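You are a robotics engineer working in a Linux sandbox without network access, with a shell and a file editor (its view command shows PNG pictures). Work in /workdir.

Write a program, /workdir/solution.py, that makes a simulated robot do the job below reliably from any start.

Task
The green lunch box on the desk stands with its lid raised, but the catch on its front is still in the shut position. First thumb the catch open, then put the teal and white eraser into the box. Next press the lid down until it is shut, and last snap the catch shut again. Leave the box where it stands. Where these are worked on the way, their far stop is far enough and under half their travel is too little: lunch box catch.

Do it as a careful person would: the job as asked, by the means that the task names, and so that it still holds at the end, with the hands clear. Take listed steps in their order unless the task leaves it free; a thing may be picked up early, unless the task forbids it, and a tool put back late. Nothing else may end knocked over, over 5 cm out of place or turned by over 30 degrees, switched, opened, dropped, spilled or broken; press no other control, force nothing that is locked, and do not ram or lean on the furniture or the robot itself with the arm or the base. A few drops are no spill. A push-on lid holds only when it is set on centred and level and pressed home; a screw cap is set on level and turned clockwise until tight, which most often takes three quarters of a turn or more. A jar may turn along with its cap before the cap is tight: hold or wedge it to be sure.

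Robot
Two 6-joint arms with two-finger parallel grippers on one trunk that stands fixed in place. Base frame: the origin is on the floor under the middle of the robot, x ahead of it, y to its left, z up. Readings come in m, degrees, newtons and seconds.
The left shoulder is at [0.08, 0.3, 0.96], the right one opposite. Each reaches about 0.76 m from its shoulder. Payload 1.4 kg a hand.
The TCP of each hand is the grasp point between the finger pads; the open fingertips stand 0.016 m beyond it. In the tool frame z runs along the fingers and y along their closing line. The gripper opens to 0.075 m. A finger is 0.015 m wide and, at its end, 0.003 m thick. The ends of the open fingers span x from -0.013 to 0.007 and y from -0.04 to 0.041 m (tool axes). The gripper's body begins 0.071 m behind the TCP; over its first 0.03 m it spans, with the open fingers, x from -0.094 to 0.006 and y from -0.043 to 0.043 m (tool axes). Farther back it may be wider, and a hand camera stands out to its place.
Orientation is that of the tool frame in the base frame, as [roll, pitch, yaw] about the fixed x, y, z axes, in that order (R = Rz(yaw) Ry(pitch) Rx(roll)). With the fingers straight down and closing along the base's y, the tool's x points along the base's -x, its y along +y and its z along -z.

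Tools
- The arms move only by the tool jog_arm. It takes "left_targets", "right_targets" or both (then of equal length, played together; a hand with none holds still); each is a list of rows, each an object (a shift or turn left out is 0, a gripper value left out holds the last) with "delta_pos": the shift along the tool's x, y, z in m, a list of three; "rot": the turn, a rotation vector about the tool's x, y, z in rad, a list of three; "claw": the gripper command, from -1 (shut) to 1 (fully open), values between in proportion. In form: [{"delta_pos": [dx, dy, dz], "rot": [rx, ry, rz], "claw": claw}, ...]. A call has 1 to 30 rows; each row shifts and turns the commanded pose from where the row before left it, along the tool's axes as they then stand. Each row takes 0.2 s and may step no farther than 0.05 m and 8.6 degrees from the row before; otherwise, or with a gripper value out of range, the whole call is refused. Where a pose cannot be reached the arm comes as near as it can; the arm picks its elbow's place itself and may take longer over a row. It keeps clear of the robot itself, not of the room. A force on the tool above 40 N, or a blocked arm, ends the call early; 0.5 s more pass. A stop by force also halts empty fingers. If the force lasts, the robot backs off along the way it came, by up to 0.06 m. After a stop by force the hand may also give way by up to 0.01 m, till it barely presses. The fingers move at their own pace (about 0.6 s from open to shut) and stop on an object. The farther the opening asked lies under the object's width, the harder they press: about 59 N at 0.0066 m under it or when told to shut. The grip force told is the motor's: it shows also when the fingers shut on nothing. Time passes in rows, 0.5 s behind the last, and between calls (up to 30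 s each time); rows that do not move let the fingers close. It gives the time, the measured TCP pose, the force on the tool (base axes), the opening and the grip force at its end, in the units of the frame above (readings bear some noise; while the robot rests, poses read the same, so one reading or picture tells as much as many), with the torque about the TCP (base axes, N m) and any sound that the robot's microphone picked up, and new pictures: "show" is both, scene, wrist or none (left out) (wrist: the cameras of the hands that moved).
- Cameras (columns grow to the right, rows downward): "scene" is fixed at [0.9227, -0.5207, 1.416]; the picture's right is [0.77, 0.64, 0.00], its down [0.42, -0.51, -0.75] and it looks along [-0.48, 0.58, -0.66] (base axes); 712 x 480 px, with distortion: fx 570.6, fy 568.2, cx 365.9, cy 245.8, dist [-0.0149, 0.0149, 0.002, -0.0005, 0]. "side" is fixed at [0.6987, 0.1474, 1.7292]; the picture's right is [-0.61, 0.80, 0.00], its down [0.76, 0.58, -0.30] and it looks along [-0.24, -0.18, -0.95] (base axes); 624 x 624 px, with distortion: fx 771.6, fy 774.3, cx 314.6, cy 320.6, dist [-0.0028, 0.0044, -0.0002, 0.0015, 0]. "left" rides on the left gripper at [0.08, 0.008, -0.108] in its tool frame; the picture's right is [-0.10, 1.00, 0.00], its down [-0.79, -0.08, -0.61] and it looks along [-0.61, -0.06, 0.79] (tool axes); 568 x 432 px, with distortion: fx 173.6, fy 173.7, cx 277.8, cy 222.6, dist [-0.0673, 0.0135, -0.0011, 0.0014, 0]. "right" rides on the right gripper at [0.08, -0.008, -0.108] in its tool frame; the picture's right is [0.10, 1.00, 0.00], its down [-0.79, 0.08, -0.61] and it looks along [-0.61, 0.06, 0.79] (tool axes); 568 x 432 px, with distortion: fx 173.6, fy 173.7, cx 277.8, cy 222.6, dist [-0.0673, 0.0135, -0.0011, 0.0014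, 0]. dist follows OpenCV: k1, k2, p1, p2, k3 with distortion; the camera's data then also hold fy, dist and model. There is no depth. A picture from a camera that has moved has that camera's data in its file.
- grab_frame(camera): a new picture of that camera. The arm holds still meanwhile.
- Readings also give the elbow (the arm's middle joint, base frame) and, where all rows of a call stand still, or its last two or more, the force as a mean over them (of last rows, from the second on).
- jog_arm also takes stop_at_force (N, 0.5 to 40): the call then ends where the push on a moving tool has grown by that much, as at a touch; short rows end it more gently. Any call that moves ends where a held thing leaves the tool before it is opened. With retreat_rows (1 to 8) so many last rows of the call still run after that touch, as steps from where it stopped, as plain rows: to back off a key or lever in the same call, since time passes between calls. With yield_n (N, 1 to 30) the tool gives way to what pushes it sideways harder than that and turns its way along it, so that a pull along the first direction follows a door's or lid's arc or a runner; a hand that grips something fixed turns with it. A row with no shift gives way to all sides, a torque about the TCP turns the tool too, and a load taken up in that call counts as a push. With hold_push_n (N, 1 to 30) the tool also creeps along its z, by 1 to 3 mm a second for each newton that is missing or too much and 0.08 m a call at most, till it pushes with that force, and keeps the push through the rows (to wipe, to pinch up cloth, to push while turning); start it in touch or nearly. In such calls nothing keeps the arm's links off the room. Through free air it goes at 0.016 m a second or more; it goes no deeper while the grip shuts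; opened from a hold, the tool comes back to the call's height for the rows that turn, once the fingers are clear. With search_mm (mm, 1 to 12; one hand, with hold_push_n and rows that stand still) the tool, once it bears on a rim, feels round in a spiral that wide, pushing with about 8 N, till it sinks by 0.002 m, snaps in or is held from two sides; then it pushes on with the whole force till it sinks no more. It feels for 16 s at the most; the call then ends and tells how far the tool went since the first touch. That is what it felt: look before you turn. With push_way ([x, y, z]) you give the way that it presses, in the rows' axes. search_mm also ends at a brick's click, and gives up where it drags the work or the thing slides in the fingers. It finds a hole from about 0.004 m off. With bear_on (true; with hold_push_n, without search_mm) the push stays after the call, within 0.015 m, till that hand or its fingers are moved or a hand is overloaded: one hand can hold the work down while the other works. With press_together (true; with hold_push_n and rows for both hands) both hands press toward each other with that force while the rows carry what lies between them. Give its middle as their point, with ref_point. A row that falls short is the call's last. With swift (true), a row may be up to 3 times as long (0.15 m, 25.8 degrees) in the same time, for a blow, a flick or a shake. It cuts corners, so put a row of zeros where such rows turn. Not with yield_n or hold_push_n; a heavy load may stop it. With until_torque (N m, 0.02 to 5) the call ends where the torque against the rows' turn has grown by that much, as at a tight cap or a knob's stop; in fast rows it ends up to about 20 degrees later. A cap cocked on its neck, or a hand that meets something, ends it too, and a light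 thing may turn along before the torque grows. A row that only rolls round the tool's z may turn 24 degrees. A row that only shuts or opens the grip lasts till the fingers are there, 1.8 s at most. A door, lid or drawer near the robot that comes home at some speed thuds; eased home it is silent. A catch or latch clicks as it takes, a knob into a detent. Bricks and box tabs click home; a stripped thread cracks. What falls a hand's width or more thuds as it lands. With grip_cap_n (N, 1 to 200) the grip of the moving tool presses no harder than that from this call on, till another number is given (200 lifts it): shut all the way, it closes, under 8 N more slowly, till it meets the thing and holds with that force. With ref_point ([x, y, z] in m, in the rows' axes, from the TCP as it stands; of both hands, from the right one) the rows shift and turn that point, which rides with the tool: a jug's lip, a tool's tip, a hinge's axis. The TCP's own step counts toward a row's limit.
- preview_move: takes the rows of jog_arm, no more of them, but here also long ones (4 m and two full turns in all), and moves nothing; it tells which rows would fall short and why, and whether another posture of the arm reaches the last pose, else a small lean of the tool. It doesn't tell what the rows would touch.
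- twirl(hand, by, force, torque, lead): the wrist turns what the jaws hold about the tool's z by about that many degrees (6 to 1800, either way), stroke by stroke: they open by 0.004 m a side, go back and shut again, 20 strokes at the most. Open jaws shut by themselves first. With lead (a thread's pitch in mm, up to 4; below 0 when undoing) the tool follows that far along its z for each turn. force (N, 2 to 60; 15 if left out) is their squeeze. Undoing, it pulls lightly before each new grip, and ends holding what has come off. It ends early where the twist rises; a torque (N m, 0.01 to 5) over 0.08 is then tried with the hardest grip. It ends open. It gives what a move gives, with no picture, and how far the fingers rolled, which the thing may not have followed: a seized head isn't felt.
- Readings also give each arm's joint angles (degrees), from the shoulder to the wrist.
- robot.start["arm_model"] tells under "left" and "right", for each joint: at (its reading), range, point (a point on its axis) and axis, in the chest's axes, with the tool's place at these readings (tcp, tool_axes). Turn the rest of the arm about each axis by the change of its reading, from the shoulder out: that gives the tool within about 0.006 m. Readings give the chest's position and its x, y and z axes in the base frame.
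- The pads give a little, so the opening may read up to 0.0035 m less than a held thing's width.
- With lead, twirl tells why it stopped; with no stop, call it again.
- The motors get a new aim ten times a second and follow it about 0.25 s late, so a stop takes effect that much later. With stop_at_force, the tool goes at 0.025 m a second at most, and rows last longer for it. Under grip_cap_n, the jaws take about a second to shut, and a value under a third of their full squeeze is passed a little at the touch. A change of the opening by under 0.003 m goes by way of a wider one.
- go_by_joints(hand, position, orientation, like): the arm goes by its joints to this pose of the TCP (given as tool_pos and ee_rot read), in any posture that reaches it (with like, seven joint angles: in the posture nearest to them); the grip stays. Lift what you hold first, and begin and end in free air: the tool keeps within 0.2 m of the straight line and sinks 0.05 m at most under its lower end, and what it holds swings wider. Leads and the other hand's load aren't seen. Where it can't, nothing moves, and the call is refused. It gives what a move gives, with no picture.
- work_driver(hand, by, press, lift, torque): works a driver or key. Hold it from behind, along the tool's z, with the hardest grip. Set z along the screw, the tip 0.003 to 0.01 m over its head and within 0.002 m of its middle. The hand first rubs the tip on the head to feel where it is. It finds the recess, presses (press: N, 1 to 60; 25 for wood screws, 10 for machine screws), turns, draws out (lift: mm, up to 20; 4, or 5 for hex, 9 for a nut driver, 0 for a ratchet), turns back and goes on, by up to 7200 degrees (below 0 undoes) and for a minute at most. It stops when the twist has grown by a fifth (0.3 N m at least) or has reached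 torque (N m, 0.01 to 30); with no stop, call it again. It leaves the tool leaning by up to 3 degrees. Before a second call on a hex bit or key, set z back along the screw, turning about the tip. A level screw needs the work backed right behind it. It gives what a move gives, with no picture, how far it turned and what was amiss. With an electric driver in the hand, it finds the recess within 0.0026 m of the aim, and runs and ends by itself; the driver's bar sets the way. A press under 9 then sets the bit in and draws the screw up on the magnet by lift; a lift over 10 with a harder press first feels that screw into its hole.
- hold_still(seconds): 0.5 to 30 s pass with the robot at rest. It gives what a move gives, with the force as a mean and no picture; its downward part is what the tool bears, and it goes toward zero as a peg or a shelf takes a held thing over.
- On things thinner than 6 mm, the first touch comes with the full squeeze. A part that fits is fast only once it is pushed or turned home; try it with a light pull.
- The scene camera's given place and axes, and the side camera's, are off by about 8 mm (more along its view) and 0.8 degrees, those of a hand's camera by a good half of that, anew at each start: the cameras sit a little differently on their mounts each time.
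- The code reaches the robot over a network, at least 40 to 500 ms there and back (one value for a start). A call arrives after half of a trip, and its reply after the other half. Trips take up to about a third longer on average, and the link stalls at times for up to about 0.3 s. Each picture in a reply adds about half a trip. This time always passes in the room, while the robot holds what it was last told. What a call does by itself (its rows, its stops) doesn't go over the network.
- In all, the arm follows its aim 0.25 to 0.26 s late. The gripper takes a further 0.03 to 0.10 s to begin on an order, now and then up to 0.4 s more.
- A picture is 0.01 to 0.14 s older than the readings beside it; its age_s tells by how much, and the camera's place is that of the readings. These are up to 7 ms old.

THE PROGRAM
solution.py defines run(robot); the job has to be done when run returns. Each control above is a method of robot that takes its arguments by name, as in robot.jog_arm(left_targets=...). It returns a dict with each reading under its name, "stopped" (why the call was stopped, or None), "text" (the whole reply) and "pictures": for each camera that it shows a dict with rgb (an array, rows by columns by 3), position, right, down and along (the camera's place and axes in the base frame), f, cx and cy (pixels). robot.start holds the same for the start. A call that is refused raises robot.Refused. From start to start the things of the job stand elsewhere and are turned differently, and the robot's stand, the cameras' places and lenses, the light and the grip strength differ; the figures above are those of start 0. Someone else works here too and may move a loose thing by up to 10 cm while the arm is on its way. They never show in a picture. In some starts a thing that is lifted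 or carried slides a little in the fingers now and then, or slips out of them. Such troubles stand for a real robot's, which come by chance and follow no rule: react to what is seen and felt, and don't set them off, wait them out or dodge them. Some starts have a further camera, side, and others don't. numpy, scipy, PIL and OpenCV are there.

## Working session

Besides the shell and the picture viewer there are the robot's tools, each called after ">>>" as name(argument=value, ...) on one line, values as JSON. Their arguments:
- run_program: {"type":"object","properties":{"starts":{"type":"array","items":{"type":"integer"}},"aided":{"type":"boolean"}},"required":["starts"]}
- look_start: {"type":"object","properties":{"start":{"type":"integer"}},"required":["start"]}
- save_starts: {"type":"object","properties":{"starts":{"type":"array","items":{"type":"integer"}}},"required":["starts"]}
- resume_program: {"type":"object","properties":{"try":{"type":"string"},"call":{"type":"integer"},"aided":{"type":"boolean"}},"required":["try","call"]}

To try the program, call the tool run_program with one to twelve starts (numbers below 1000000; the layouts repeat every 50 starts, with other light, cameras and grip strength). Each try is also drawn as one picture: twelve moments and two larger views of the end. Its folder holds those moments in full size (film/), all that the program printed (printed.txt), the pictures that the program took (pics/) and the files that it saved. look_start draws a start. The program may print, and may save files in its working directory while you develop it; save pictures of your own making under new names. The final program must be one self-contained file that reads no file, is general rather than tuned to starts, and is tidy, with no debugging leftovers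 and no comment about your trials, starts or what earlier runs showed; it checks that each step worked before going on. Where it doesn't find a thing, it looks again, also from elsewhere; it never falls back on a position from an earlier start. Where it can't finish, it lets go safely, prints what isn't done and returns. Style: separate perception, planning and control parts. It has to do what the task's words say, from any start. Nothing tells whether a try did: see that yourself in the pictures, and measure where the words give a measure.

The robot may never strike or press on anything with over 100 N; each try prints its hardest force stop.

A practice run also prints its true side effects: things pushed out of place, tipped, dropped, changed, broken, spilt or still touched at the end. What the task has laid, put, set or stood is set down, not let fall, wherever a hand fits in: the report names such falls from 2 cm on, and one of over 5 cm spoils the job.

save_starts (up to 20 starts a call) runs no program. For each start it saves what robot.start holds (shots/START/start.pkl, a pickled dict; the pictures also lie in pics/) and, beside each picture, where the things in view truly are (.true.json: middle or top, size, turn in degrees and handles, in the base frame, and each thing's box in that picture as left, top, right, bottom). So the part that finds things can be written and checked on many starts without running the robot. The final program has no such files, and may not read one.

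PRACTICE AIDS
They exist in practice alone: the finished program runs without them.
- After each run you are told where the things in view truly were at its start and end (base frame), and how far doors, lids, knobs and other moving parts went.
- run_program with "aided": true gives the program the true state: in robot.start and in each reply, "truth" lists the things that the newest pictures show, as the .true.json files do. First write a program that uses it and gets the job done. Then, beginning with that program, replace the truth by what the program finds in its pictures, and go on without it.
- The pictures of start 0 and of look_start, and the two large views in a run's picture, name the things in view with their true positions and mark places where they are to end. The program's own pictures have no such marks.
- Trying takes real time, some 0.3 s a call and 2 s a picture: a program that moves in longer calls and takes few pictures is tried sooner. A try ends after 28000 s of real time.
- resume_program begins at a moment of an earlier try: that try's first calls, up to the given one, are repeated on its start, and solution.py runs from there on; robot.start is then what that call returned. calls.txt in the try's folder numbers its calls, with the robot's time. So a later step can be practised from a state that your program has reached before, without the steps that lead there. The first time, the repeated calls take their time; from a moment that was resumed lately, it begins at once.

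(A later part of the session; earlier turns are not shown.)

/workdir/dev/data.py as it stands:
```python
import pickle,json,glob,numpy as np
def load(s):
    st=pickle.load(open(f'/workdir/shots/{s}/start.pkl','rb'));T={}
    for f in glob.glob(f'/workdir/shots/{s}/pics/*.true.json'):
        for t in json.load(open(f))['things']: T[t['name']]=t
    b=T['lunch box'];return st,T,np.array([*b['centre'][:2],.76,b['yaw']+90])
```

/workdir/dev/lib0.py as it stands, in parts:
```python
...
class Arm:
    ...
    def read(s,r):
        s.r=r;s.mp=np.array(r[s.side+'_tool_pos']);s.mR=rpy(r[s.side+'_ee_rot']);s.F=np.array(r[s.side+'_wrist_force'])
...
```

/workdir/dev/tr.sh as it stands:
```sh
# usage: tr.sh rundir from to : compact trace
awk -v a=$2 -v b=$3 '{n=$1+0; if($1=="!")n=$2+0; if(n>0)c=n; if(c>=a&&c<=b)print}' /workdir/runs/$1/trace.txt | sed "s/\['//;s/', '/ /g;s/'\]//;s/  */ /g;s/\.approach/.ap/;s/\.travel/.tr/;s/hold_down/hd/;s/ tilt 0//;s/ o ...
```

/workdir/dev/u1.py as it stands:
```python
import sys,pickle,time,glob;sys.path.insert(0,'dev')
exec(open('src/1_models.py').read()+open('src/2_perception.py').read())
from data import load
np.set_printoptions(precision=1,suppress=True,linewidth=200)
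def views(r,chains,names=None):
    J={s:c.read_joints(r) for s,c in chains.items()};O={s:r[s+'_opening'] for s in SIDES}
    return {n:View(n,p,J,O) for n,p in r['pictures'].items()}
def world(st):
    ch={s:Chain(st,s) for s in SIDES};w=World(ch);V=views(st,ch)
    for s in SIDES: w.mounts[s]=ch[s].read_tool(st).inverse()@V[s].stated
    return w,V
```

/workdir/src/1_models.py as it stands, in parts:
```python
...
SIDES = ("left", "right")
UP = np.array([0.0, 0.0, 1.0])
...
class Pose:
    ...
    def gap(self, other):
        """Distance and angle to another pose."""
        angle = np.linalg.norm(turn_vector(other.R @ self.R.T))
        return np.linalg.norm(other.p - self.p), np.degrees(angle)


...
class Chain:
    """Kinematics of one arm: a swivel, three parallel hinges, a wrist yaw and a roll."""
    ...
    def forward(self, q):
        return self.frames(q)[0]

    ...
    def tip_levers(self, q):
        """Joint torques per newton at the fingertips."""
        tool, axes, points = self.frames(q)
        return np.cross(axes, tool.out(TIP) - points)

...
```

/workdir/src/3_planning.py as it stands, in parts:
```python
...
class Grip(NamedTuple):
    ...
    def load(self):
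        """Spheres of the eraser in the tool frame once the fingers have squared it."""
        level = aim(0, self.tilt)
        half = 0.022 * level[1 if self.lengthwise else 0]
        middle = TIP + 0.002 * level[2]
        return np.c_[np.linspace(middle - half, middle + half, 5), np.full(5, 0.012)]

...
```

>>> run_program(starts=[24,3,100,101,104,106,108,109,110,112], aided=true)

```text
start 24: the program ran to its end; ended at 304 s after 155 calls; force stops 0; side effects: none; picture: runs/022_start24/film.png
truly, at the start (base frame, m): lunch box catch middle [0.382, -0.131, 0.807], turned to 0.0 degrees (shut 0.0, open 80.0); eraser middle [0.526, 0.101, 0.766], turned -46.0 degrees; lunch box middle [0.459, -0.146, 0.781], turned -101.0 degrees; lunch box lid middle [0.531, -0.16, 0.881], turned to 75.0 degrees (shut 0.0, open 105.0); toy car middle [0.657, 0.39, 0.773], turned -70.0 degrees; rear wheel middle [0.65, 0.41, 0.766], turned to 0.0 degrees (shut 0.0, open 360.0); front wheel middle [0.664, 0.37, 0.766], turned to 0.0 degrees (shut 0.0, open 360.0); coin middle [0.7, 0.25, 0.761], turned -90.0 degrees; letter block middle [0.767, 0.35, 0.777], turned -102.0 degrees; pencil middle [0.717, 0.09, 0.764], turned -8.0 degrees; coin middle [0.78, 0.25, 0.761], turned -90.0 degrees; coin middle [0.79, 0.195, 0.761], turned -90.0 degrees; tumbler middle [0.73, -0.27, 0.806], turned -90.0 degrees; baseball cap middle [0.749, 0.537, 0.811], turned -65.0 degrees
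truly, at the end (base frame, m): lunch box catch middle [0.382, -0.132, 0.807], turned to 0.0 degrees (shut 0.0, open 80.0); lunch box middle [0.459, -0.147, 0.781], turned -101.0 degrees; lunch box lid middle [0.457, -0.146, 0.827], turned to -0.0 degrees (shut 0.0, open 105.0); rear wheel middle [0.65, 0.41, 0.766], turned to 0.0 degrees (shut 0.0, open 360.0); toy car middle [0.657, 0.39, 0.773], turned -70.0 degrees; front wheel middle [0.664, 0.37, 0.766], turned to 0.0 degrees (shut 0.0, open 360.0); coin middle [0.7, 0.25, 0.761], turned -90.0 degrees; tumbler middle [0.73, -0.27, 0.806], turned -90.0 degrees; sponge middle [0.72, -0.51, 0.778]
truly, parts that move: lunch box catch turns from 0 (shut) to 80 (open) degrees: 0 at the start, 0 to 80 on the way, 0 at the end; lunch box lid turns from 0 (shut) to 105 (open) degrees: 75 at the start, -0 to 105 on the way, -0 at the end; rear wheel turns from 0 (shut) to 360 (open) degrees: 0 at the start, 0 to 0 on the way, 0 at the end; front wheel turns from 0 (shut) to 360 (open) degrees: 0 at the start, 0 to 0 on the way, 0 at the end
Done: the eraser is in the lunch box, and lid and catch are shut.
sounds ['105click', '139click'] calls 155 real 670

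start 3: the program ran to its end; ended at 312 s after 158 calls; force stops 0; side effects: none; picture: runs/022_start3/film.png
truly, at the start (base frame, m): lunch box catch middle [0.531, -0.1, 0.807], turned to 0.0 degrees (shut 0.0, open 80.0); eraser middle [0.655, 0.1, 0.766], turned 101.0 degrees; lunch box middle [0.609, -0.1, 0.781], turned -90.0 degrees; lunch box lid middle [0.683, -0.1, 0.881], turned to 75.0 degrees (shut 0.0, open 105.0); coin middle [0.7, 0.25, 0.761], turned -90.0 degrees; tumbler middle [0.73, -0.27, 0.806], turned -90.0 degrees; toy car middle [0.759, 0.39, 0.773], turned -70.0 degrees; rear wheel middle [0.752, 0.41, 0.766], turned to 0.0 degrees (shut 0.0, open 360.0); front wheel middle [0.766, 0.37, 0.766], turned to 0.0 degrees (shut 0.0, open 360.0); sponge middle [0.72, -0.51, 0.778]; coin middle [0.78, 0.25, 0.761], turned -90.0 degrees; coin middle [0.79, 0.195, 0.761], turned -90.0 degrees; water bottle middle [0.83, -0.37, 0.866], turned -90.0 degrees; lid middle [0.83, -0.37, 0.97], turned -90.0 degrees
truly, at the end (base frame, m): lunch box catch middle [0.53, -0.101, 0.807], turned to 0.0 degrees (shut 0.0, open 80.0); lunch box middle [0.609, -0.101, 0.781], turned -90.0 degrees; lunch box lid middle [0.606, -0.101, 0.827], turned to -0.0 degrees (shut 0.0, open 105.0); coin middle [0.7, 0.25, 0.761], turned -90.0 degrees; tumbler middle [0.73, -0.27, 0.806], turned -90.0 degrees; sponge middle [0.72, -0.51, 0.778]
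truly, parts that move: lunch box catch turns from 0 (shut) to 80 (open) degrees: 0 at the start, 0 to 80 on the way, 0 at the end; lunch box lid turns from 0 (shut) to 105 (open) degrees: 75 at the start, -0 to 105 on the way, -0 at the end; rear wheel turns from 0 (shut) to 360 (open) degrees: 0 at the start, 0 to 0 on the way, 0 at the end; front wheel turns from 0 (shut) to 360 (open) degrees: 0 at the start, 0 to 0 on the way, 0 at the end; radio volume knob turns from 0 (shut) to 270 (open) degrees: 0 at the start, 0 to 0 on the way, 0 at the end; radio tuning knob turns from 0 (shut) to 270 (open) degrees: 0 at the start, 0 to 0 on the way, 0 at the end; right hutch drawer slides from 0 (shut) to 150 (open) mm: 0 at the start, 0 to 0 on the way, 0 at the end
Done: the eraser is in the lunch box, and lid and catch are shut.
sounds ['106click', '142click'] calls 158 real 640

start 100: the program ran to its end; ended at 466 s after 246 calls; force stops 0; side effects: none; picture: runs/022_start100/film.png
truly, at the start (base frame, m): lunch box catch middle [0.582, -0.099, 0.807], turned to 0.0 degrees (shut 0.0, open 80.0); eraser middle [0.593, 0.167, 0.766], turned 87.0 degrees; lunch box middle [0.659, -0.086, 0.781], turned -80.0 degrees; lunch box lid middle [0.732, -0.073, 0.881], turned to 75.0 degrees (shut 0.0, open 105.0); coin middle [0.75, 0.25, 0.761], turned -90.0 degrees; tumbler middle [0.78, -0.27, 0.806], turned -90.0 degrees; sponge middle [0.77, -0.51, 0.778]; rear wheel middle [0.808, 0.41, 0.766], turned to 0.0 degrees (shut 0.0, open 360.0); toy car middle [0.815, 0.39, 0.773], turned -70.0 degrees; front wheel middle [0.822, 0.37, 0.766], turned to 0.0 degrees (shut 0.0, open 360.0)
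truly, at the end (base frame, m): lunch box catch middle [0.569, -0.101, 0.787], turned to 80.0 degrees (shut 0.0, open 80.0); eraser middle [0.646, -0.044, 0.77], turned 150.0 degrees; lunch box middle [0.658, -0.086, 0.781], turned -80.0 degrees; lunch box lid middle [0.655, -0.087, 0.827], turned to -0.0 degrees (shut 0.0, open 105.0)
truly, parts that move: lunch box catch turns from 0 (shut) to 80 (open) degrees: 0 at the start, 0 to 80 on the way, 80 at the end; lunch box lid turns from 0 (shut) to 105 (open) degrees: 75 at the start, -0 to 105 on the way, -0 at the end; rear wheel turns from 0 (shut) to 360 (open) degrees: 0 at the start, 0 to 0 on the way, 0 at the end; front wheel turns from 0 (shut) to 360 (open) degrees: 0 at the start, 0 to 0 on the way, 0 at the end; radio volume knob turns from 0 (shut) to 270 (open) degrees: 0 at the start, 0 to 0 on the way, 0 at the end; right hutch drawer slides from 0 (shut) to 150 (open) mm: 0 at the start, 0 to 0 on the way, 0 at the end
Could not yet press the lid shut: stopped in row 13 (left hand): the arm was blocked (hand on something outside); the commanded pose is now the measured one.
Could not yet press the lid shut: stopped in row 13 (left hand): the arm was blocked (hand on something outside); the commanded pose is now the measured one.
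Could not yet press the lid shut: stopped in row 13 (left hand): the arm was blocked (hand on something outside); the commanded pose is now the measured one.
Could not yet press the lid shut: stopped in row 13 (left hand): the arm was blocked (hand on something outside); the commanded pose is now the measured one.
Could not yet press the lid shut: stopped in row 12 (left hand): the arm was blocked (hand on something outside); the commanded pose is now the measured one.
Could not yet press the lid shut: stopped in row 12 (left hand): the arm was blocked (hand on something outside); the commanded pose is now the measured one.
Not done: press the lid shut, snap the catch shut (every attempt failed).
sounds ['109click'] calls 246 real 926

start 101: the program ran to its end; ended at 269 s after 150 calls; force stops 0; side effects: none; picture: runs/022_start101/film.png
truly, at the start (base frame, m): lunch box catch middle [0.441, -0.05, 0.807], turned to 0.0 degrees (shut 0.0, open 80.0); eraser middle [0.429, 0.154, 0.766], turned -130.0 degrees; lunch box middle [0.519, -0.05, 0.781], turned -90.0 degrees; lunch box lid middle [0.593, -0.05, 0.881], turned to 75.0 degrees (shut 0.0, open 105.0); front wheel middle [0.676, 0.42, 0.766], turned to 0.0 degrees (shut 0.0, open 360.0); toy car middle [0.669, 0.44, 0.773], turned -70.0 degrees; coin middle [0.7, 0.3, 0.761], turned -90.0 degrees; rear wheel middle [0.662, 0.46, 0.766], turned to 0.0 degrees (shut 0.0, open 360.0); tumbler middle [0.73, -0.22, 0.806], turned -90.0 degrees; sponge middle [0.72, -0.46, 0.778]; pencil middle [0.729, 0.14, 0.764], turned -8.0 degrees; coin middle [0.78, 0.3, 0.761], turned -90.0 degrees; letter block middle [0.779, 0.4, 0.777], turned -102.0 degrees; coin middle [0.79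, 0.245, 0.761], turned -90.0 degrees; water bottle middle [0.83, -0.32, 0.866], turned -90.0 degrees; lid middle [0.83, -0.32, 0.97], turned -90.0 degrees
truly, at the end (base frame, m): lunch box catch middle [0.441, -0.05, 0.807], turned to 0.0 degrees (shut 0.0, open 80.0); lunch box middle [0.519, -0.05, 0.781], turned -90.0 degrees; lunch box lid middle [0.516, -0.05, 0.827], turned to -0.0 degrees (shut 0.0, open 105.0); toy car middle [0.669, 0.44, 0.773], turned -70.0 degrees; rear wheel middle [0.662, 0.46, 0.766], turned to 0.0 degrees (shut 0.0, open 360.0); front wheel middle [0.676, 0.42, 0.766], turned to 0.0 degrees (shut 0.0, open 360.0); coin middle [0.7, 0.3, 0.761], turned -90.0 degrees; sponge middle [0.72, -0.46, 0.778]; tumbler middle [0.73, -0.22, 0.806], turned -90.0 degrees
truly, parts that move: lunch box catch turns from 0 (shut) to 80 (open) degrees: 0 at the start, 0 to 80 on the way, 0 at the end; lunch box lid turns from 0 (shut) to 105 (open) degrees: 75 at the start, -0 to 105 on the way, -0 at the end; front wheel turns from 0 (shut) to 360 (open) degrees: 0 at the start, 0 to 0 on the way, 0 at the end; rear wheel turns from 0 (shut) to 360 (open) degrees: 0 at the start, 0 to 0 on the way, 0 at the end
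Done: the eraser is in the lunch box, and lid and catch are shut.
sounds ['102click', '134click'] calls 150 real 581

start 104: the program ran to its end; ended at 293 s after 148 calls; force stops 0; side effects: none; picture: runs/022_start104/film.png
truly, at the start (base frame, m): lunch box catch middle [0.423, -0.082, 0.807], turned to 0.0 degrees (shut 0.0, open 80.0); eraser middle [0.651, 0.166, 0.766], turned 155.0 degrees; lunch box middle [0.501, -0.087, 0.781], turned -94.0 degrees; lunch box lid middle [0.575, -0.092, 0.881], turned to 75.0 degrees (shut 0.0, open 105.0); coin middle [0.7, 0.25, 0.761], turned -90.0 degrees; tumbler middle [0.73, -0.27, 0.806], turned -90.0 degrees; toy car middle [0.722, 0.39, 0.773], turned -70.0 degrees; rear wheel middle [0.715, 0.41, 0.766], turned to 0.0 degrees (shut 0.0, open 360.0); front wheel middle [0.729, 0.37, 0.766], turned to 0.0 degrees (shut 0.0, open 360.0); sponge middle [0.72, -0.51, 0.778]; coin middle [0.78, 0.25, 0.761], turned -90.0 degrees; coin middle [0.79, 0.195, 0.761], turned -90.0 degrees; water bottle middle [0.83, -0.37, 0.866], turned -90.0 degrees; lid middle [0.83, -0.37, 0.97], turned -90.0 degrees; pencil middle [0.782, 0.09, 0.764], turned -8.0 degrees; letter block middle [0.832, 0.35, 0.777], turned -102.0 degrees
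truly, at the end (base frame, m): lunch box catch middle [0.422, -0.083, 0.807], turned to 0.0 degrees (shut 0.0, open 80.0); lunch box middle [0.5, -0.088, 0.781], turned -94.0 degrees; lunch box lid middle [0.497, -0.088, 0.827], turned to -0.0 degrees (shut 0.0, open 105.0); rear wheel middle [0.715, 0.41, 0.766], turned to 0.0 degrees (shut 0.0, open 360.0); coin middle [0.7, 0.25, 0.761], turned -90.0 degrees; toy car middle [0.722, 0.39, 0.773], turned -70.0 degrees; tumbler middle [0.73, -0.27, 0.806], turned -90.0 degrees; front wheel middle [0.729, 0.37, 0.766], turned to 0.0 degrees (shut 0.0, open 360.0); sponge middle [0.72, -0.51, 0.778]
truly, parts that move: lunch box catch turns from 0 (shut) to 80 (open) degrees: 0 at the start, 0 to 80 on the way, 0 at the end; lunch box lid turns from 0 (shut) to 105 (open) degrees: 75 at the start, -0 to 105 on the way, -0 at the end; rear wheel turns from 0 (shut) to 360 (open) degrees: 0 at the start, 0 to 0 on the way, 0 at the end; front wheel turns from 0 (shut) to 360 (open) degrees: 0 at the start, 0 to 0 on the way, 0 at the end
Done: the eraser is in the lunch box, and lid and catch are shut.
sounds ['99click', '132click'] calls 148 real 624

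start 106: the program ran to its end; ended at 334 s after 154 calls; force stops 0; side effects: none; picture: runs/022_start106/film.png
truly, at the start (base frame, m): lunch box catch middle [0.5, -0.109, 0.807], turned to 0.0 degrees (shut 0.0, open 80.0); eraser middle [0.563, 0.16, 0.766], turned 140.0 degrees; lunch box middle [0.577, -0.094, 0.781], turned -79.0 degrees; lunch box lid middle [0.649, -0.079, 0.881], turned to 75.0 degrees (shut 0.0, open 105.0); coin middle [0.75, 0.3, 0.761], turned -90.0 degrees; toy car middle [0.75, 0.39, 0.773], turned -70.0 degrees; rear wheel middle [0.743, 0.41, 0.766], turned to 0.0 degrees (shut 0.0, open 360.0); front wheel middle [0.757, 0.37, 0.766], turned to 0.0 degrees (shut 0.0, open 360.0); tumbler middle [0.78, -0.22, 0.806], turned -90.0 degrees; sponge middle [0.77, -0.46, 0.778]; coin middle [0.83, 0.3, 0.761], turned -90.0 degrees
truly, at the end (base frame, m): lunch box catch middle [0.499, -0.11, 0.807], turned to 0.0 degrees (shut 0.0, open 80.0); lunch box middle [0.576, -0.095, 0.781], turned -79.0 degrees; lunch box lid middle [0.573, -0.096, 0.827], turned to -0.0 degrees (shut 0.0, open 105.0); toy car middle [0.75, 0.39, 0.773], turned -70.0 degrees; coin middle [0.75, 0.3, 0.761], turned -90.0 degrees
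truly, parts that move: lunch box catch turns from 0 (shut) to 80 (open) degrees: 0 at the start, 0 to 80 on the way, 0 at the end; lunch box lid turns from 0 (shut) to 105 (open) degrees: 75 at the start, -0 to 105 on the way, -0 at the end; rear wheel turns from 0 (shut) to 360 (open) degrees: 0 at the start, 0 to 0 on the way, 0 at the end; front wheel turns from 0 (shut) to 360 (open) degrees: 0 at the start, 0 to 0 on the way, 0 at the end
Done: the eraser is in the lunch box, and lid and catch are shut.
sounds ['105click', '138click'] calls 154 real 667

start 108: the program ran to its end; ended at 283 s after 148 calls; force stops 0; side effects: none; picture: runs/022_start108/film.png
truly, at the start (base frame, m): lunch box catch middle [0.437, -0.15, 0.807], turned to 0.0 degrees (shut 0.0, open 80.0); eraser middle [0.541, 0.159, 0.766], turned 41.0 degrees; lunch box middle [0.515, -0.15, 0.781], turned -90.0 degrees; lunch box lid middle [0.589, -0.15, 0.881], turned to 75.0 degrees (shut 0.0, open 105.0); rear wheel middle [0.658, 0.36, 0.766], turned to 0.0 degrees (shut 0.0, open 360.0); toy car middle [0.665, 0.34, 0.773], turned -70.0 degrees; front wheel middle [0.672, 0.32, 0.766], turned to 0.0 degrees (shut 0.0, open 360.0); tumbler middle [0.73, -0.32, 0.806], turned -90.0 degrees; coin middle [0.7, 0.2, 0.761], turned -90.0 degrees; letter block middle [0.775, 0.3, 0.777], turned -102.0 degrees; notebook middle [0.74, -0.1, 0.766], turned -86.0 degrees; coin middle [0.78, 0.2, 0.761], turned -90.0 degrees; baseball cap middle [0.756, 0.487, 0.811], turned -65.0 degrees; sponge middle [0.72, -0.56, 0.778]; pencil middle [0.725, 0.04, 0.764], turned -8.0 degrees; coin middle [0.79, 0.145, 0.761], turned -90.0 degrees
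truly, at the end (base frame, m): lunch box catch middle [0.437, -0.151, 0.807], turned to 0.0 degrees (shut 0.0, open 80.0); lunch box middle [0.515, -0.151, 0.781], turned -90.0 degrees; lunch box lid middle [0.513, -0.151, 0.827], turned to -0.0 degrees (shut 0.0, open 105.0); rear wheel middle [0.658, 0.36, 0.766], turned to 0.0 degrees (shut 0.0, open 360.0); toy car middle [0.665, 0.34, 0.773], turned -70.0 degrees; front wheel middle [0.672, 0.32, 0.766], turned to 0.0 degrees (shut 0.0, open 360.0); tumbler middle [0.73, -0.32, 0.806], turned -90.0 degrees; coin middle [0.7, 0.2, 0.761], turned -90.0 degrees
truly, parts that move: lunch box catch turns from 0 (shut) to 80 (open) degrees: 0 at the start, 0 to 80 on the way, 0 at the end; lunch box lid turns from 0 (shut) to 105 (open) degrees: 75 at the start, -0 to 105 on the way, -0 at the end; rear wheel turns from 0 (shut) to 360 (open) degrees: 0 at the start, 0 to 0 on the way, 0 at the end; front wheel turns from 0 (shut) to 360 (open) degrees: 0 at the start, 0 to 0 on the way, 0 at the end
Done: the eraser is in the lunch box, and lid and catch are shut.
sounds ['98click', '132click'] calls 148 real 609

start 109: the program ran to its end; ended at 296 s after 148 calls; force stops 0; side effects: none; picture: runs/022_start109/film.png
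truly, at the start (base frame, m): lunch box catch middle [0.465, -0.124, 0.807], turned to 0.0 degrees (shut 0.0, open 80.0); eraser middle [0.533, 0.185, 0.766], turned -154.0 degrees; lunch box middle [0.543, -0.124, 0.781], turned -90.0 degrees; lunch box lid middle [0.617, -0.124, 0.881], turned to 75.0 degrees (shut 0.0, open 105.0); coin middle [0.7, 0.25, 0.761], turned -90.0 degrees; tumbler middle [0.73, -0.27, 0.806], turned -90.0 degrees; toy car middle [0.757, 0.39, 0.773], turned -70.0 degrees; rear wheel middle [0.75, 0.41, 0.766], turned to 0.0 degrees (shut 0.0, open 360.0); front wheel middle [0.764, 0.37, 0.766], turned to 0.0 degrees (shut 0.0, open 360.0); sponge middle [0.72, -0.51, 0.778]; coin middle [0.78, 0.25, 0.761], turned -90.0 degrees; coin middle [0.79, 0.195, 0.761], turned -90.0 degrees; water bottle middle [0.83, -0.37, 0.866], turned -90.0 degrees; lid middle [0.83, -0.37, 0.97], turned -90.0 degrees
truly, at the end (base frame, m): lunch box catch middle [0.465, -0.125, 0.807], turned to 0.0 degrees (shut 0.0, open 80.0); lunch box middle [0.543, -0.125, 0.781], turned -90.0 degrees; lunch box lid middle [0.54, -0.125, 0.827], turned to -0.0 degrees (shut 0.0, open 105.0); coin middle [0.7, 0.25, 0.761], turned -90.0 degrees; tumbler middle [0.73, -0.27, 0.806], turned -90.0 degrees; sponge middle [0.72, -0.51, 0.778]; rear wheel middle [0.75, 0.41, 0.766], turned to 0.0 degrees (shut 0.0, open 360.0)
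truly, parts that move: lunch box catch turns from 0 (shut) to 80 (open) degrees: 0 at the start, 0 to 80 on the way, 0 at the end; lunch box lid turns from 0 (shut) to 105 (open) degrees: 75 at the start, -0 to 105 on the way, -0 at the end; rear wheel turns from 0 (shut) to 360 (open) degrees: 0 at the start, 0 to 0 on the way, 0 at the end; front wheel turns from 0 (shut) to 360 (open) degrees: 0 at the start, 0 to 0 on the way, 0 at the end; right hutch drawer slides from 0 (shut) to 150 (open) mm: 0 at the start, 0 to 0 on the way, 0 at the end; radio volume knob turns from 0 (shut) to 270 (open) degrees: 0 at the start, 0 to 0 on the way, 0 at the end
Done: the eraser is in the lunch box, and lid and catch are shut.
sounds ['99click', '132click'] calls 148 real 593

start 110: the program ran to its end; ended at 275 s after 154 calls; force stops 0; side effects: none; picture: runs/022_start110/film.png
truly, at the start (base frame, m): lunch box catch middle [0.522, -0.179, 0.807], turned to 0.0 degrees (shut 0.0, open 80.0); eraser middle [0.49, -0.01, 0.766], turned -97.0 degrees; lunch box middle [0.6, -0.179, 0.781], turned -90.0 degrees; lunch box lid middle [0.674, -0.179, 0.881], turned to 75.0 degrees (shut 0.0, open 105.0); rear wheel middle [0.743, 0.331, 0.766], turned to 0.0 degrees (shut 0.0, open 360.0); toy car middle [0.75, 0.311, 0.773], turned -70.0 degrees; front wheel middle [0.757, 0.291, 0.766], turned to 0.0 degrees (shut 0.0, open 360.0); coin middle [0.75, 0.2, 0.761], turned -90.0 degrees; tumbler middle [0.78, -0.32, 0.806], turned -90.0 degrees
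truly, at the end (base frame, m): lunch box catch middle [0.52, -0.178, 0.807], turned to 0.0 degrees (shut 0.0, open 80.0); lunch box middle [0.598, -0.179, 0.781], turned -90.0 degrees; lunch box lid middle [0.595, -0.179, 0.827], turned to -0.0 degrees (shut 0.0, open 105.0); rear wheel middle [0.743, 0.331, 0.766], turned to 0.0 degrees (shut 0.0, open 360.0); toy car middle [0.75, 0.311, 0.773], turned -70.0 degrees
truly, parts that move: lunch box catch turns from 0 (shut) to 80 (open) degrees: 0 at the start, 0 to 80 on the way, 0 at the end; lunch box lid turns from 0 (shut) to 105 (open) degrees: 75 at the start, -0 to 105 on the way, -0 at the end; rear wheel turns from 0 (shut) to 360 (open) degrees: 0 at the start, 0 to 0 on the way, 0 at the end; front wheel turns from 0 (shut) to 360 (open) degrees: 0 at the start, 0 to 0 on the way, 0 at the end; right hutch drawer slides from 0 (shut) to 150 (open) mm: 0 at the start, 0 to 0 on the way, 0 at the end
Done: the eraser is in the lunch box, and lid and catch are shut.
sounds ['105click', '138click'] calls 154 real 586

start 112: the program ran to its end; ended at 307 s after 150 calls; force stops 0; side effects: none; picture: runs/022_start112/film.png
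truly, at the start (base frame, m): lunch box catch middle [0.534, -0.102, 0.807], turned to 0.0 degrees (shut 0.0, open 80.0); eraser middle [0.568, 0.209, 0.766], turned 65.0 degrees; lunch box middle [0.611, -0.09, 0.781], turned -81.0 degrees; lunch box lid middle [0.684, -0.079, 0.881], turned to 75.0 degrees (shut 0.0, open 105.0); coin middle [0.75, 0.25, 0.761], turned -90.0 degrees; tumbler middle [0.78, -0.27, 0.806], turned -90.0 degrees; rear wheel middle [0.791, 0.41, 0.766], turned to 0.0 degrees (shut 0.0, open 360.0); toy car middle [0.798, 0.39, 0.773], turned -70.0 degrees; front wheel middle [0.805, 0.37, 0.766], turned to 0.0 degrees (shut 0.0, open 360.0); sponge middle [0.77, -0.51, 0.778]
truly, at the end (base frame, m): lunch box catch middle [0.532, -0.103, 0.807], turned to 0.0 degrees (shut 0.0, open 80.0); lunch box middle [0.609, -0.091, 0.781], turned -81.0 degrees; lunch box lid middle [0.606, -0.092, 0.827], turned to -0.0 degrees (shut 0.0, open 105.0)
truly, parts that move: lunch box catch turns from 0 (shut) to 80 (open) degrees: 0 at the start, 0 to 80 on the way, 0 at the end; lunch box lid turns from 0 (shut) to 105 (open) degrees: 75 at the start, -0 to 105 on the way, -0 at the end; rear wheel turns from 0 (shut) to 360 (open) degrees: 0 at the start, 0 to 0 on the way, 0 at the end; front wheel turns from 0 (shut) to 360 (open) degrees: 0 at the start, 0 to 0 on the way, 0 at the end; right hutch drawer slides from 0 (shut) to 150 (open) mm: 0 at the start, 0 to 0 on the way, 0 at the end; radio volume knob turns from 0 (shut) to 270 (open) degrees: 0 at the start, 0 to 0 on the way, 0 at the end
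Done: the eraser is in the lunch box, and lid and catch are shut.
sounds ['99click', '134click'] calls 150 real 630
```

```bash
cd /workdir; sh dev/tr.sh 022_start100 108 150 | cut -c1-170; python3 - <<'E'
import pickle,numpy as np
np.set_printoptions(precision=1,suppress=True,linewidth=200)
L=pickle.load(open('runs/022_start100/log.pkl','rb'))
for j in L['joints']:
    if 113<=j[0]<=150: print(j[0],j[1],j[2][-22:],'cmd',j[3],'q',j[4])
print(L['start']['arm_model']['left']['range'])
E
sed -n 116,120p runs/022_start100/calls.txt
```

```text
108 214s r sl.lower_lid (-43,-2,80 a-0 t57 r90) F [ 4 1 -2] op 75
 ! 109 {'heard': 'click'}
109 217s r sl.lower_lid (-66,-2,86 a-1 t57 r89) F [-2 -1 3] op 75
110 220s r sl.lower_lid (-94,-3,129 a-1 t58 r90) F [-3 -1 2] op 75
 113 BOX[20] True ri10 sc9 si10/40 [ 0 0 -1] 660,-87,9 L0.0 C80 | 658,-87,10 L-0.0 C80.0
114 225s r sl.lower_lid.park (-370,-217,155 a-3 t10 r1) F [0 0 3] op 75
PAIR left 1.8 (-35,30,79 a-42 t50 r0) right 0.2 (-80,0,50 a0 t55 r90)
117 238s l sl.press_lid.hd.ap (-62,41,136 a-42 t50 r0) F [ 1 -1 -1]
 121 BOX[21] True le10 sc9 si10/41 [-2 0 -7] 660,-87,9 L0.0 C80 | 658,-87,10 L-0.0 C80.0
122 243s l sl.press_lid.hd.ap (-49,41,127 a-42 t50 r0) F [ 1 -1 -1]
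123 245s l sl.press_lid.hd (-37,30,91 a-42 t49 r0) F [ 1 -1 -1]
 124 BOX[22] True le9 [-1 -2 0] 661,-86,9 L0.0 C80 | 658,-87,10 L-0.0 C80.0
125 247s l sl.press_lid.hd (-35,31,79 a-42 t50 r-0) F [ 1 -1 -1]
 ! 126 {'stopped': 'stopped in row 13 (left hand): the arm was blocked (hand on something outside); the commanded pose is now the measured one stopped in row 13 (left han
>>> Could not yet press the lid shut: stopped in row 13 (left hand): the arm was blocked (hand on something outside); the commanded pose is now the measured one.
127 252s l withdraw (-35,30,80 a-42 t50 r-0) F [ 1 -1 0]
128 255s l withdraw (-57,38,132 a-42 t48 r-0) F [0 0 2]
129 260s l withdraw.park (-254,494,165 a-8 t9 r6) F [ 2 -1 -10]
 135 BOX[23] True sc9 si9/44 le10/35 ri8/19 [-5 0 3] [ 5 -3 -1] 659,-87,9 L0.0 C80 | 658,-87,10 L-0.0 C80.0
 139 BOX[24] True le10/35 ri8/19 sc9 si9/43 [0 0 0] [0 0 0] 659,-88,9 L0.0 C80 | 658,-87,10 L-0.0 C80.0
PAIR left 1.8 (-35,30,79 a-42 t50 r0) right 0.3 (-80,0,50 a0 t55 r90)
140 279s l sl.press_lid.hd.ap (-63,42,136 a-42 t50 r0) F [ 1 -1 -1]
 144 BOX[25] True le10 sc9 si9/41 [-3 -1 -7] 660,-87,9 L0.0 C80 | 658,-87,10 L-0.0 C80.0
145 284s l sl.press_lid.hd.ap (-49,44,124 a-42 t50 r0) F [ 0 -1 -1]
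146 286s l sl.press_lid.hd (-34,30,94 a-42 t50 r0) F [ 0 0 -1]
 147 BOX[26] True le9 [-1 -2 0] 660,-87,9 L0.0 C80 | 658,-87,10 L-0.0 C80.0
148 288s l sl.press_lid.hd (-35,30,80 a-42 t50 r-0) F [ 2 -2 -2]
 ! 149 {'stopped': 'stopped in row 13 (left hand): the arm was blocked (hand on something outside); the commanded pose is now the measured one stopped in row 13 (left han
>>> Could not yet press the lid shut: stopped in row 13 (left hand): the arm was blocked (hand on something outside); the commanded pose is now the measured one.
150 293s l withdraw (-35,28,80 a-43 t50 r-0) F [ 1 -1 0]
114 right sl.lower_lid.park cmd [-11.9   0.  114.7  53.   87.5 -18.6] q [-12.    0.3 115.2  52.9  87.7 -18.7]
117 left lid.hold_down.approach cmd [33.7 52.6 58.5 21.  90.3  3.2] q [33.7 52.  58.8 21.4 90.2  3.2]
122 left lid.hold_down.approach cmd [32.4 55.2 55.4 20.6 88.9  2.2] q [32.7 54.4 55.8 20.6 89.4  2.5]
123 left sl.press_lid.hold_down cmd [32.5 63.3 47.3 21.9 89.2  2.5] q [32.7 62.8 47.2 21.9 89.3  2.5]
125 left sl.press_lid.hold_down cmd [32.1 63.5 50.6 17.9 89.2  2.4] q [32.4 62.7 50.7 17.8 89.2  2.6]
127 left withdraw cmd [32.2 62.5 51.1 16.6 89.1  2.6] q [32.3 62.7 50.8 17.5 89.2  2.6]
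128 left withdraw cmd [33.6 54.  51.  25.3 90.4  3.6] q [33.3 55.7 50.7 27.  90.1  3.2]
129 left withdraw.park cmd [-12.2   3.1 111.4  56.9  86.7 -14.2] q [-11.3   4.4 108.2  60.1  88.4 -13.6]
140 left lid.hold_down.approach cmd [33.9 52.5 58.7 21.2 90.5  3.4] q [33.8 52.  58.7 21.8 90.4  3.3]
145 left lid.hold_down.approach cmd [32.2 55.  55.9 20.5 88.6  2.1] q [32.5 54.3 56.2 20.9 89.2  2.4]
146 left sl.press_lid.hold_down cmd [32.5 63.  47.5 21.  89.   2.4] q [32.5 62.4 47.9 20.8 89.3  2.5]
148 left sl.press_lid.hold_down cmd [32.1 63.5 50.7 17.7 88.5  2.4] q [32.3 62.9 50.1 18.3 89.   2.5]
150 left withdraw cmd [32.4 62.9 50.5 16.5 88.6  2.3] q [32.4 62.9 50.4 17.5 88.8  2.4]
[[-148.0, 173.0], [-88.0, 118.0], [0.0, 0.0], [2.0, 175.0], [-88.0, 88.0], [2.0, 178.0], [-118.0, 118.0]]
116 232.6 s jog_arm
117 237.7 s jog_arm
118 240.3 s hold_still
119 240.4 s grab_frame
120 240.7 s grab_frame
```

View /workdir/runs/022_start100/film.png

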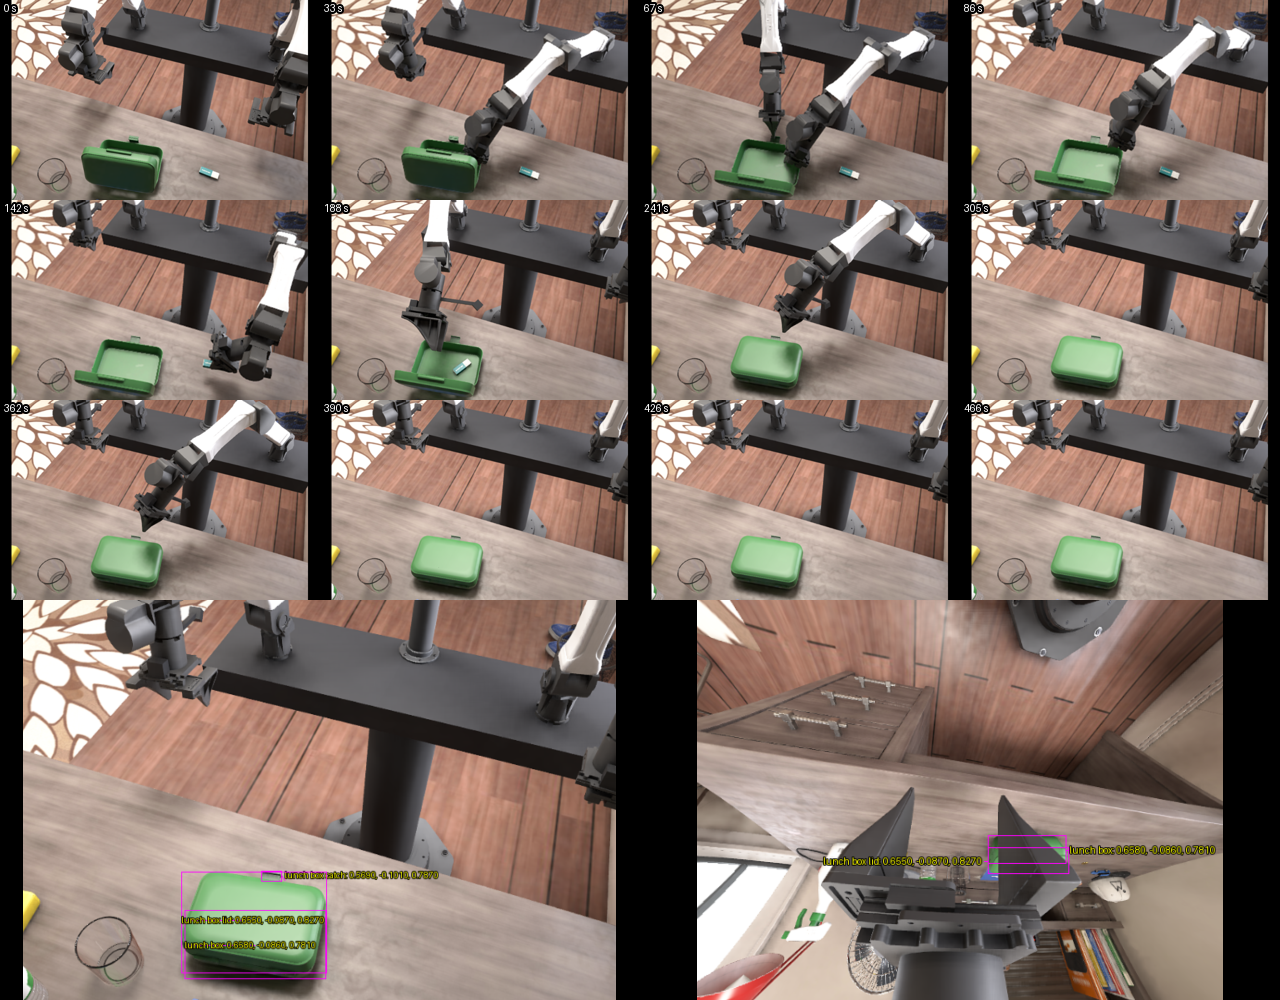

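```bash
cd /workdir; grep "! 126" runs/022_start100/trace.txt | cut -c1-400; cat > dev/u26.py <<'E'
exec(open('dev/u1.py').read())
R=[]
for f in sorted(glob.glob('runs/0[12][23479]_*/log.pkl')):
    L=pickle.load(open(f,'rb'));C={s:Chain(L['start'],s) for s in SIDES}
    for j in L.get('joints',[]):
        if len(j)>4 and j[2].endswith('hold_down'):
            d,a=C[j[1]].forward(j[3]).gap(C[j[1]].forward(j[4]))
            if d>0.02: R.append((round(d*1000),round(a),(j[3]-j[4]).round().astype(int).tolist(),f[5:-8],j[2][:2]))
R.sort();print(len(R));[print(r) for r in R[-12:]]
print({k:np.percentile([r[0] for r in R if r[4]==k],[10,50,75,90]) for k in('oc','sl')})
L=pickle.load(open('runs/022_start100/log.pkl','rb'));c=Chain(L['start'],'left');q=np.array([32.4,62.7,50.7,17.8,89.2,2.6])
lead=np.degrees(c.tip_levers(q)@(-12*UP)/np.array([80,80,80,10,10,10]));print(lead,c.forward(q).gap(c.forward(q+lead)))
E
python3 dev/u26.py; python3 dev/scan.py 022_start24 022_start3 022_start101 022_start104 022_start106 022_start108 022_start109 022_start110 022_start112 | sed -E 's/[0-9]+ (si|sc|ri|le)[56];? ?//g'
```

```text
   ! 126 {'stopped': 'stopped in row 13 (left hand): the arm was blocked (hand on something outside); the commanded pose is now the measured one', 'stopped in row 13 (left hand)': 'the arm was blocked (hand on something outside); the commanded pose is now the measured one'}
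72
(68, 11, [0, 3, 2, 6, 2, -1], '022_start109', 'oc')
(68, 11, [0, 4, 3, 4, -2, 1], '022_start110', 'sl')
(68, 12, [0, 4, 2, 5, -2, 1], '013_start10', 'sl')
(72, 11, [0, 3, 2, 5, 2, -1], '022_start112', 'oc')
(73, 11, [0, 3, 2, 6, 2, -1], '017_start3', 'oc')
(73, 11, [0, 4, 2, 6, 2, -1], '013_start27', 'oc')
(75, 11, [0, 4, 2, 6, 2, -1], '019_start53', 'oc')
(76, 12, [0, 3, 3, 6, 2, -1], '022_start3', 'oc')
(79, 12, [0, 5, 0, 7, 1, -1], '022_start100', 'oc')
(82, 14, [0, 4, 3, 6, 3, -1], '022_start24', 'sl')
(84, 14, [0, 4, 3, 6, 3, -1], '019_start74', 'sl')
(85, 14, [0, 5, 3, 6, -2, 1], '019_start55', 'sl')
{'oc': array([44.7, 60.5, 65.8, 73. ]), 'sl': array([53.4, 60. , 65. , 68. ])}
[ 0.   5.6  3.5 11.2  0.2 -0.1] (np.float64(0.12710402488525688), np.float64(20.257342802238682))
022_start24 43 catch77/80; 62l lower(19,259,4) F[3, -1, -6]
022_start3 97r lower_lid(-1,-0,146) F[-5, -1, 2]; 106r lower_lid(-65,-1,89) F[-6, -2, 5]; 107r lower_lid(-95,-1,129) F[-5, -1, 3]
022_start101 39 catch77/80; 59r lower(-90,208,4) F[2, 3, -5]; 144r let_up(-23,-36,125) F[-2, 0, 5]
022_start104 40 catch76/80; 
022_start106 
022_start108 14 jump14; 38 catch77/80; 51 BOXFAIL ri0/0 [0; 51 BOXFAIL ri0/0 [0; 56 BOXFAIL ri0/0 [0; 56 BOXFAIL ri0/0 [0; 71 ERASER[16] True ri:0./22
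022_start109 40 catch76/80; 
022_start110 61r lower(-106,171,3) F[1, 1, -5]; 
022_start112 53 BOXFAIL le0/0 [0; 53 BOXFAIL le0/0 [0; 55 BOXFAIL le0/0 [0; 55 BOXFAIL le0/0 [0; 99r lower_lid(-64,-1,88) F[-7, -2, 5]; 100r lower_lid(-93,-0,128) F[-9, -3, 6]
```

```bash
cd /workdir; cat > dev/u26.py <<'E'
exec(open('dev/u1.py').read())
R=[]
for f in sorted(glob.glob('runs/0[012][0-9]_*/log.pkl')):
    try: L=pickle.load(open(f,'rb'));C={s:Chain(L['start'],s) for s in SIDES}
    except Exception: continue
    J=L.get('joints',[])
    for j in J:
        if len(j)>4 and isinstance(j[2],str) and not j[2].endswith('hold_down'):
            d,a=C[j[1]].forward(j[3]).gap(C[j[1]].forward(j[4]))
            if a>5: R.append((round(a),round(d*1000),(j[3]-j[4]).round().astype(int).tolist(),f[5:-8],j[0],j[2][-12:]))
R.sort();print(len(R));[print(r) for r in R[-8:]]
E
python3 dev/u26.py; sh dev/tr.sh 022_start112 92 104 | cut -c1-150;  sh dev/tr.sh 022_start108 62 72 | cut -c1-150
```

```text
72
(10, 52, [1, 1, 2, 6, -4, 0], '011_start16', 30, 'oc')
(10, 55, [0, 2, 1, 6, 0, 0], '010_start0', 34, 'oc')
(10, 59, [1, 2, 2, 5, -3, 0], '017_start13', 32, 'oc')
(11, 56, [1, 2, 2, 7, -3, 0], '014_start7', 30, 'oc')
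(11, 58, [1, 2, 2, 7, -3, 0], '014_start5', 55, 'oc')
(12, 67, [0, 2, 2, 8, 0, 0], '010_start0', 33, 'oc')
(13, 70, [1, 2, 2, 8, -4, 0], '014_start5', 56, 'oc')
(99, 483, [-90, -41, 12, 42, -47, 17], '013_start24', 116, 'sc.park')
 93 BOX[20] True ri8 sc10 si10 [ 1 -3 1] 615,-91,8 L54.5 C78 | 611,-90,8 L53.9 C80.0
94 210s r sl.lower_lid (-37,-1,92 a-0 t56 r89) F [3 1 0] op 75
 97 BOX[21] True ri9 sc10 si10/58 [ 0 -1 1] 615,-91,9 L10.3 C78 | 611,-90,8 L9.5 C80.0
98 214s r sl.lower_lid (-42,-2,77 a-0 t57 r90) F [0 0 1] op 75
 ! 99 {'heard': 'click'}
99 217s r sl.lower_lid (-64,-1,88 a-0 t58 r90) F [-7 -2 5] op 75
100 219s r sl.lower_lid (-93,-0,128 a-0 t58 r90) F [-9 -3 6] op 75
 103 BOX[22] True ri10 sc10 si9 [ 1 -1 -1] 613,-92,8 L0.1 C78 | 609,-91,9 L-0.0 C80.0
104 226s r sl.lower_lid.park (-319,-224,153 a-3 t9 r0) F [0 0 1] op 75
PAIR right 0.6 (-35,-30,77 a10 t20 r-45) left 0.5 (-80,0,50 a-10 t55 r90)
 65 BOX[14] True ri7 sc8 si7 [-1 -1 1] 517,-152,-0 L104.3 C77 | 515,-150,0 L105.0 C80.0
66 144s r se.ap (0,-19,72 a1 t45 r0) F [ 3 1 -3] op 21
67 146s r se.set_down.lower (0,-19,27 a1 t45 r-0) F [ 2 0 -2] op 21
68 148s r se.set_down.lower (2,-20,7 a1 t45 r0) F [ 3 1 -3] op 21
70 152s r se.set_down (-1,-21,66 a1 t45 r-0) F [-3 -1 3] op 38
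 71 BOX[15] True ri8 [ 1 -2 0] 517,-150,-0 L103.7 C77 | 515,-151,0 L105.0 C80.0
 71 ERASER[16] True ri:0.31 ri5/22 at 525,-170,1 ([0.508, -0.17, 0.77], 1.0, 0)
72 159s r se.withdraw.park (-185,-210,154 a5 t10 r0) F [0 0 3] op 38
```

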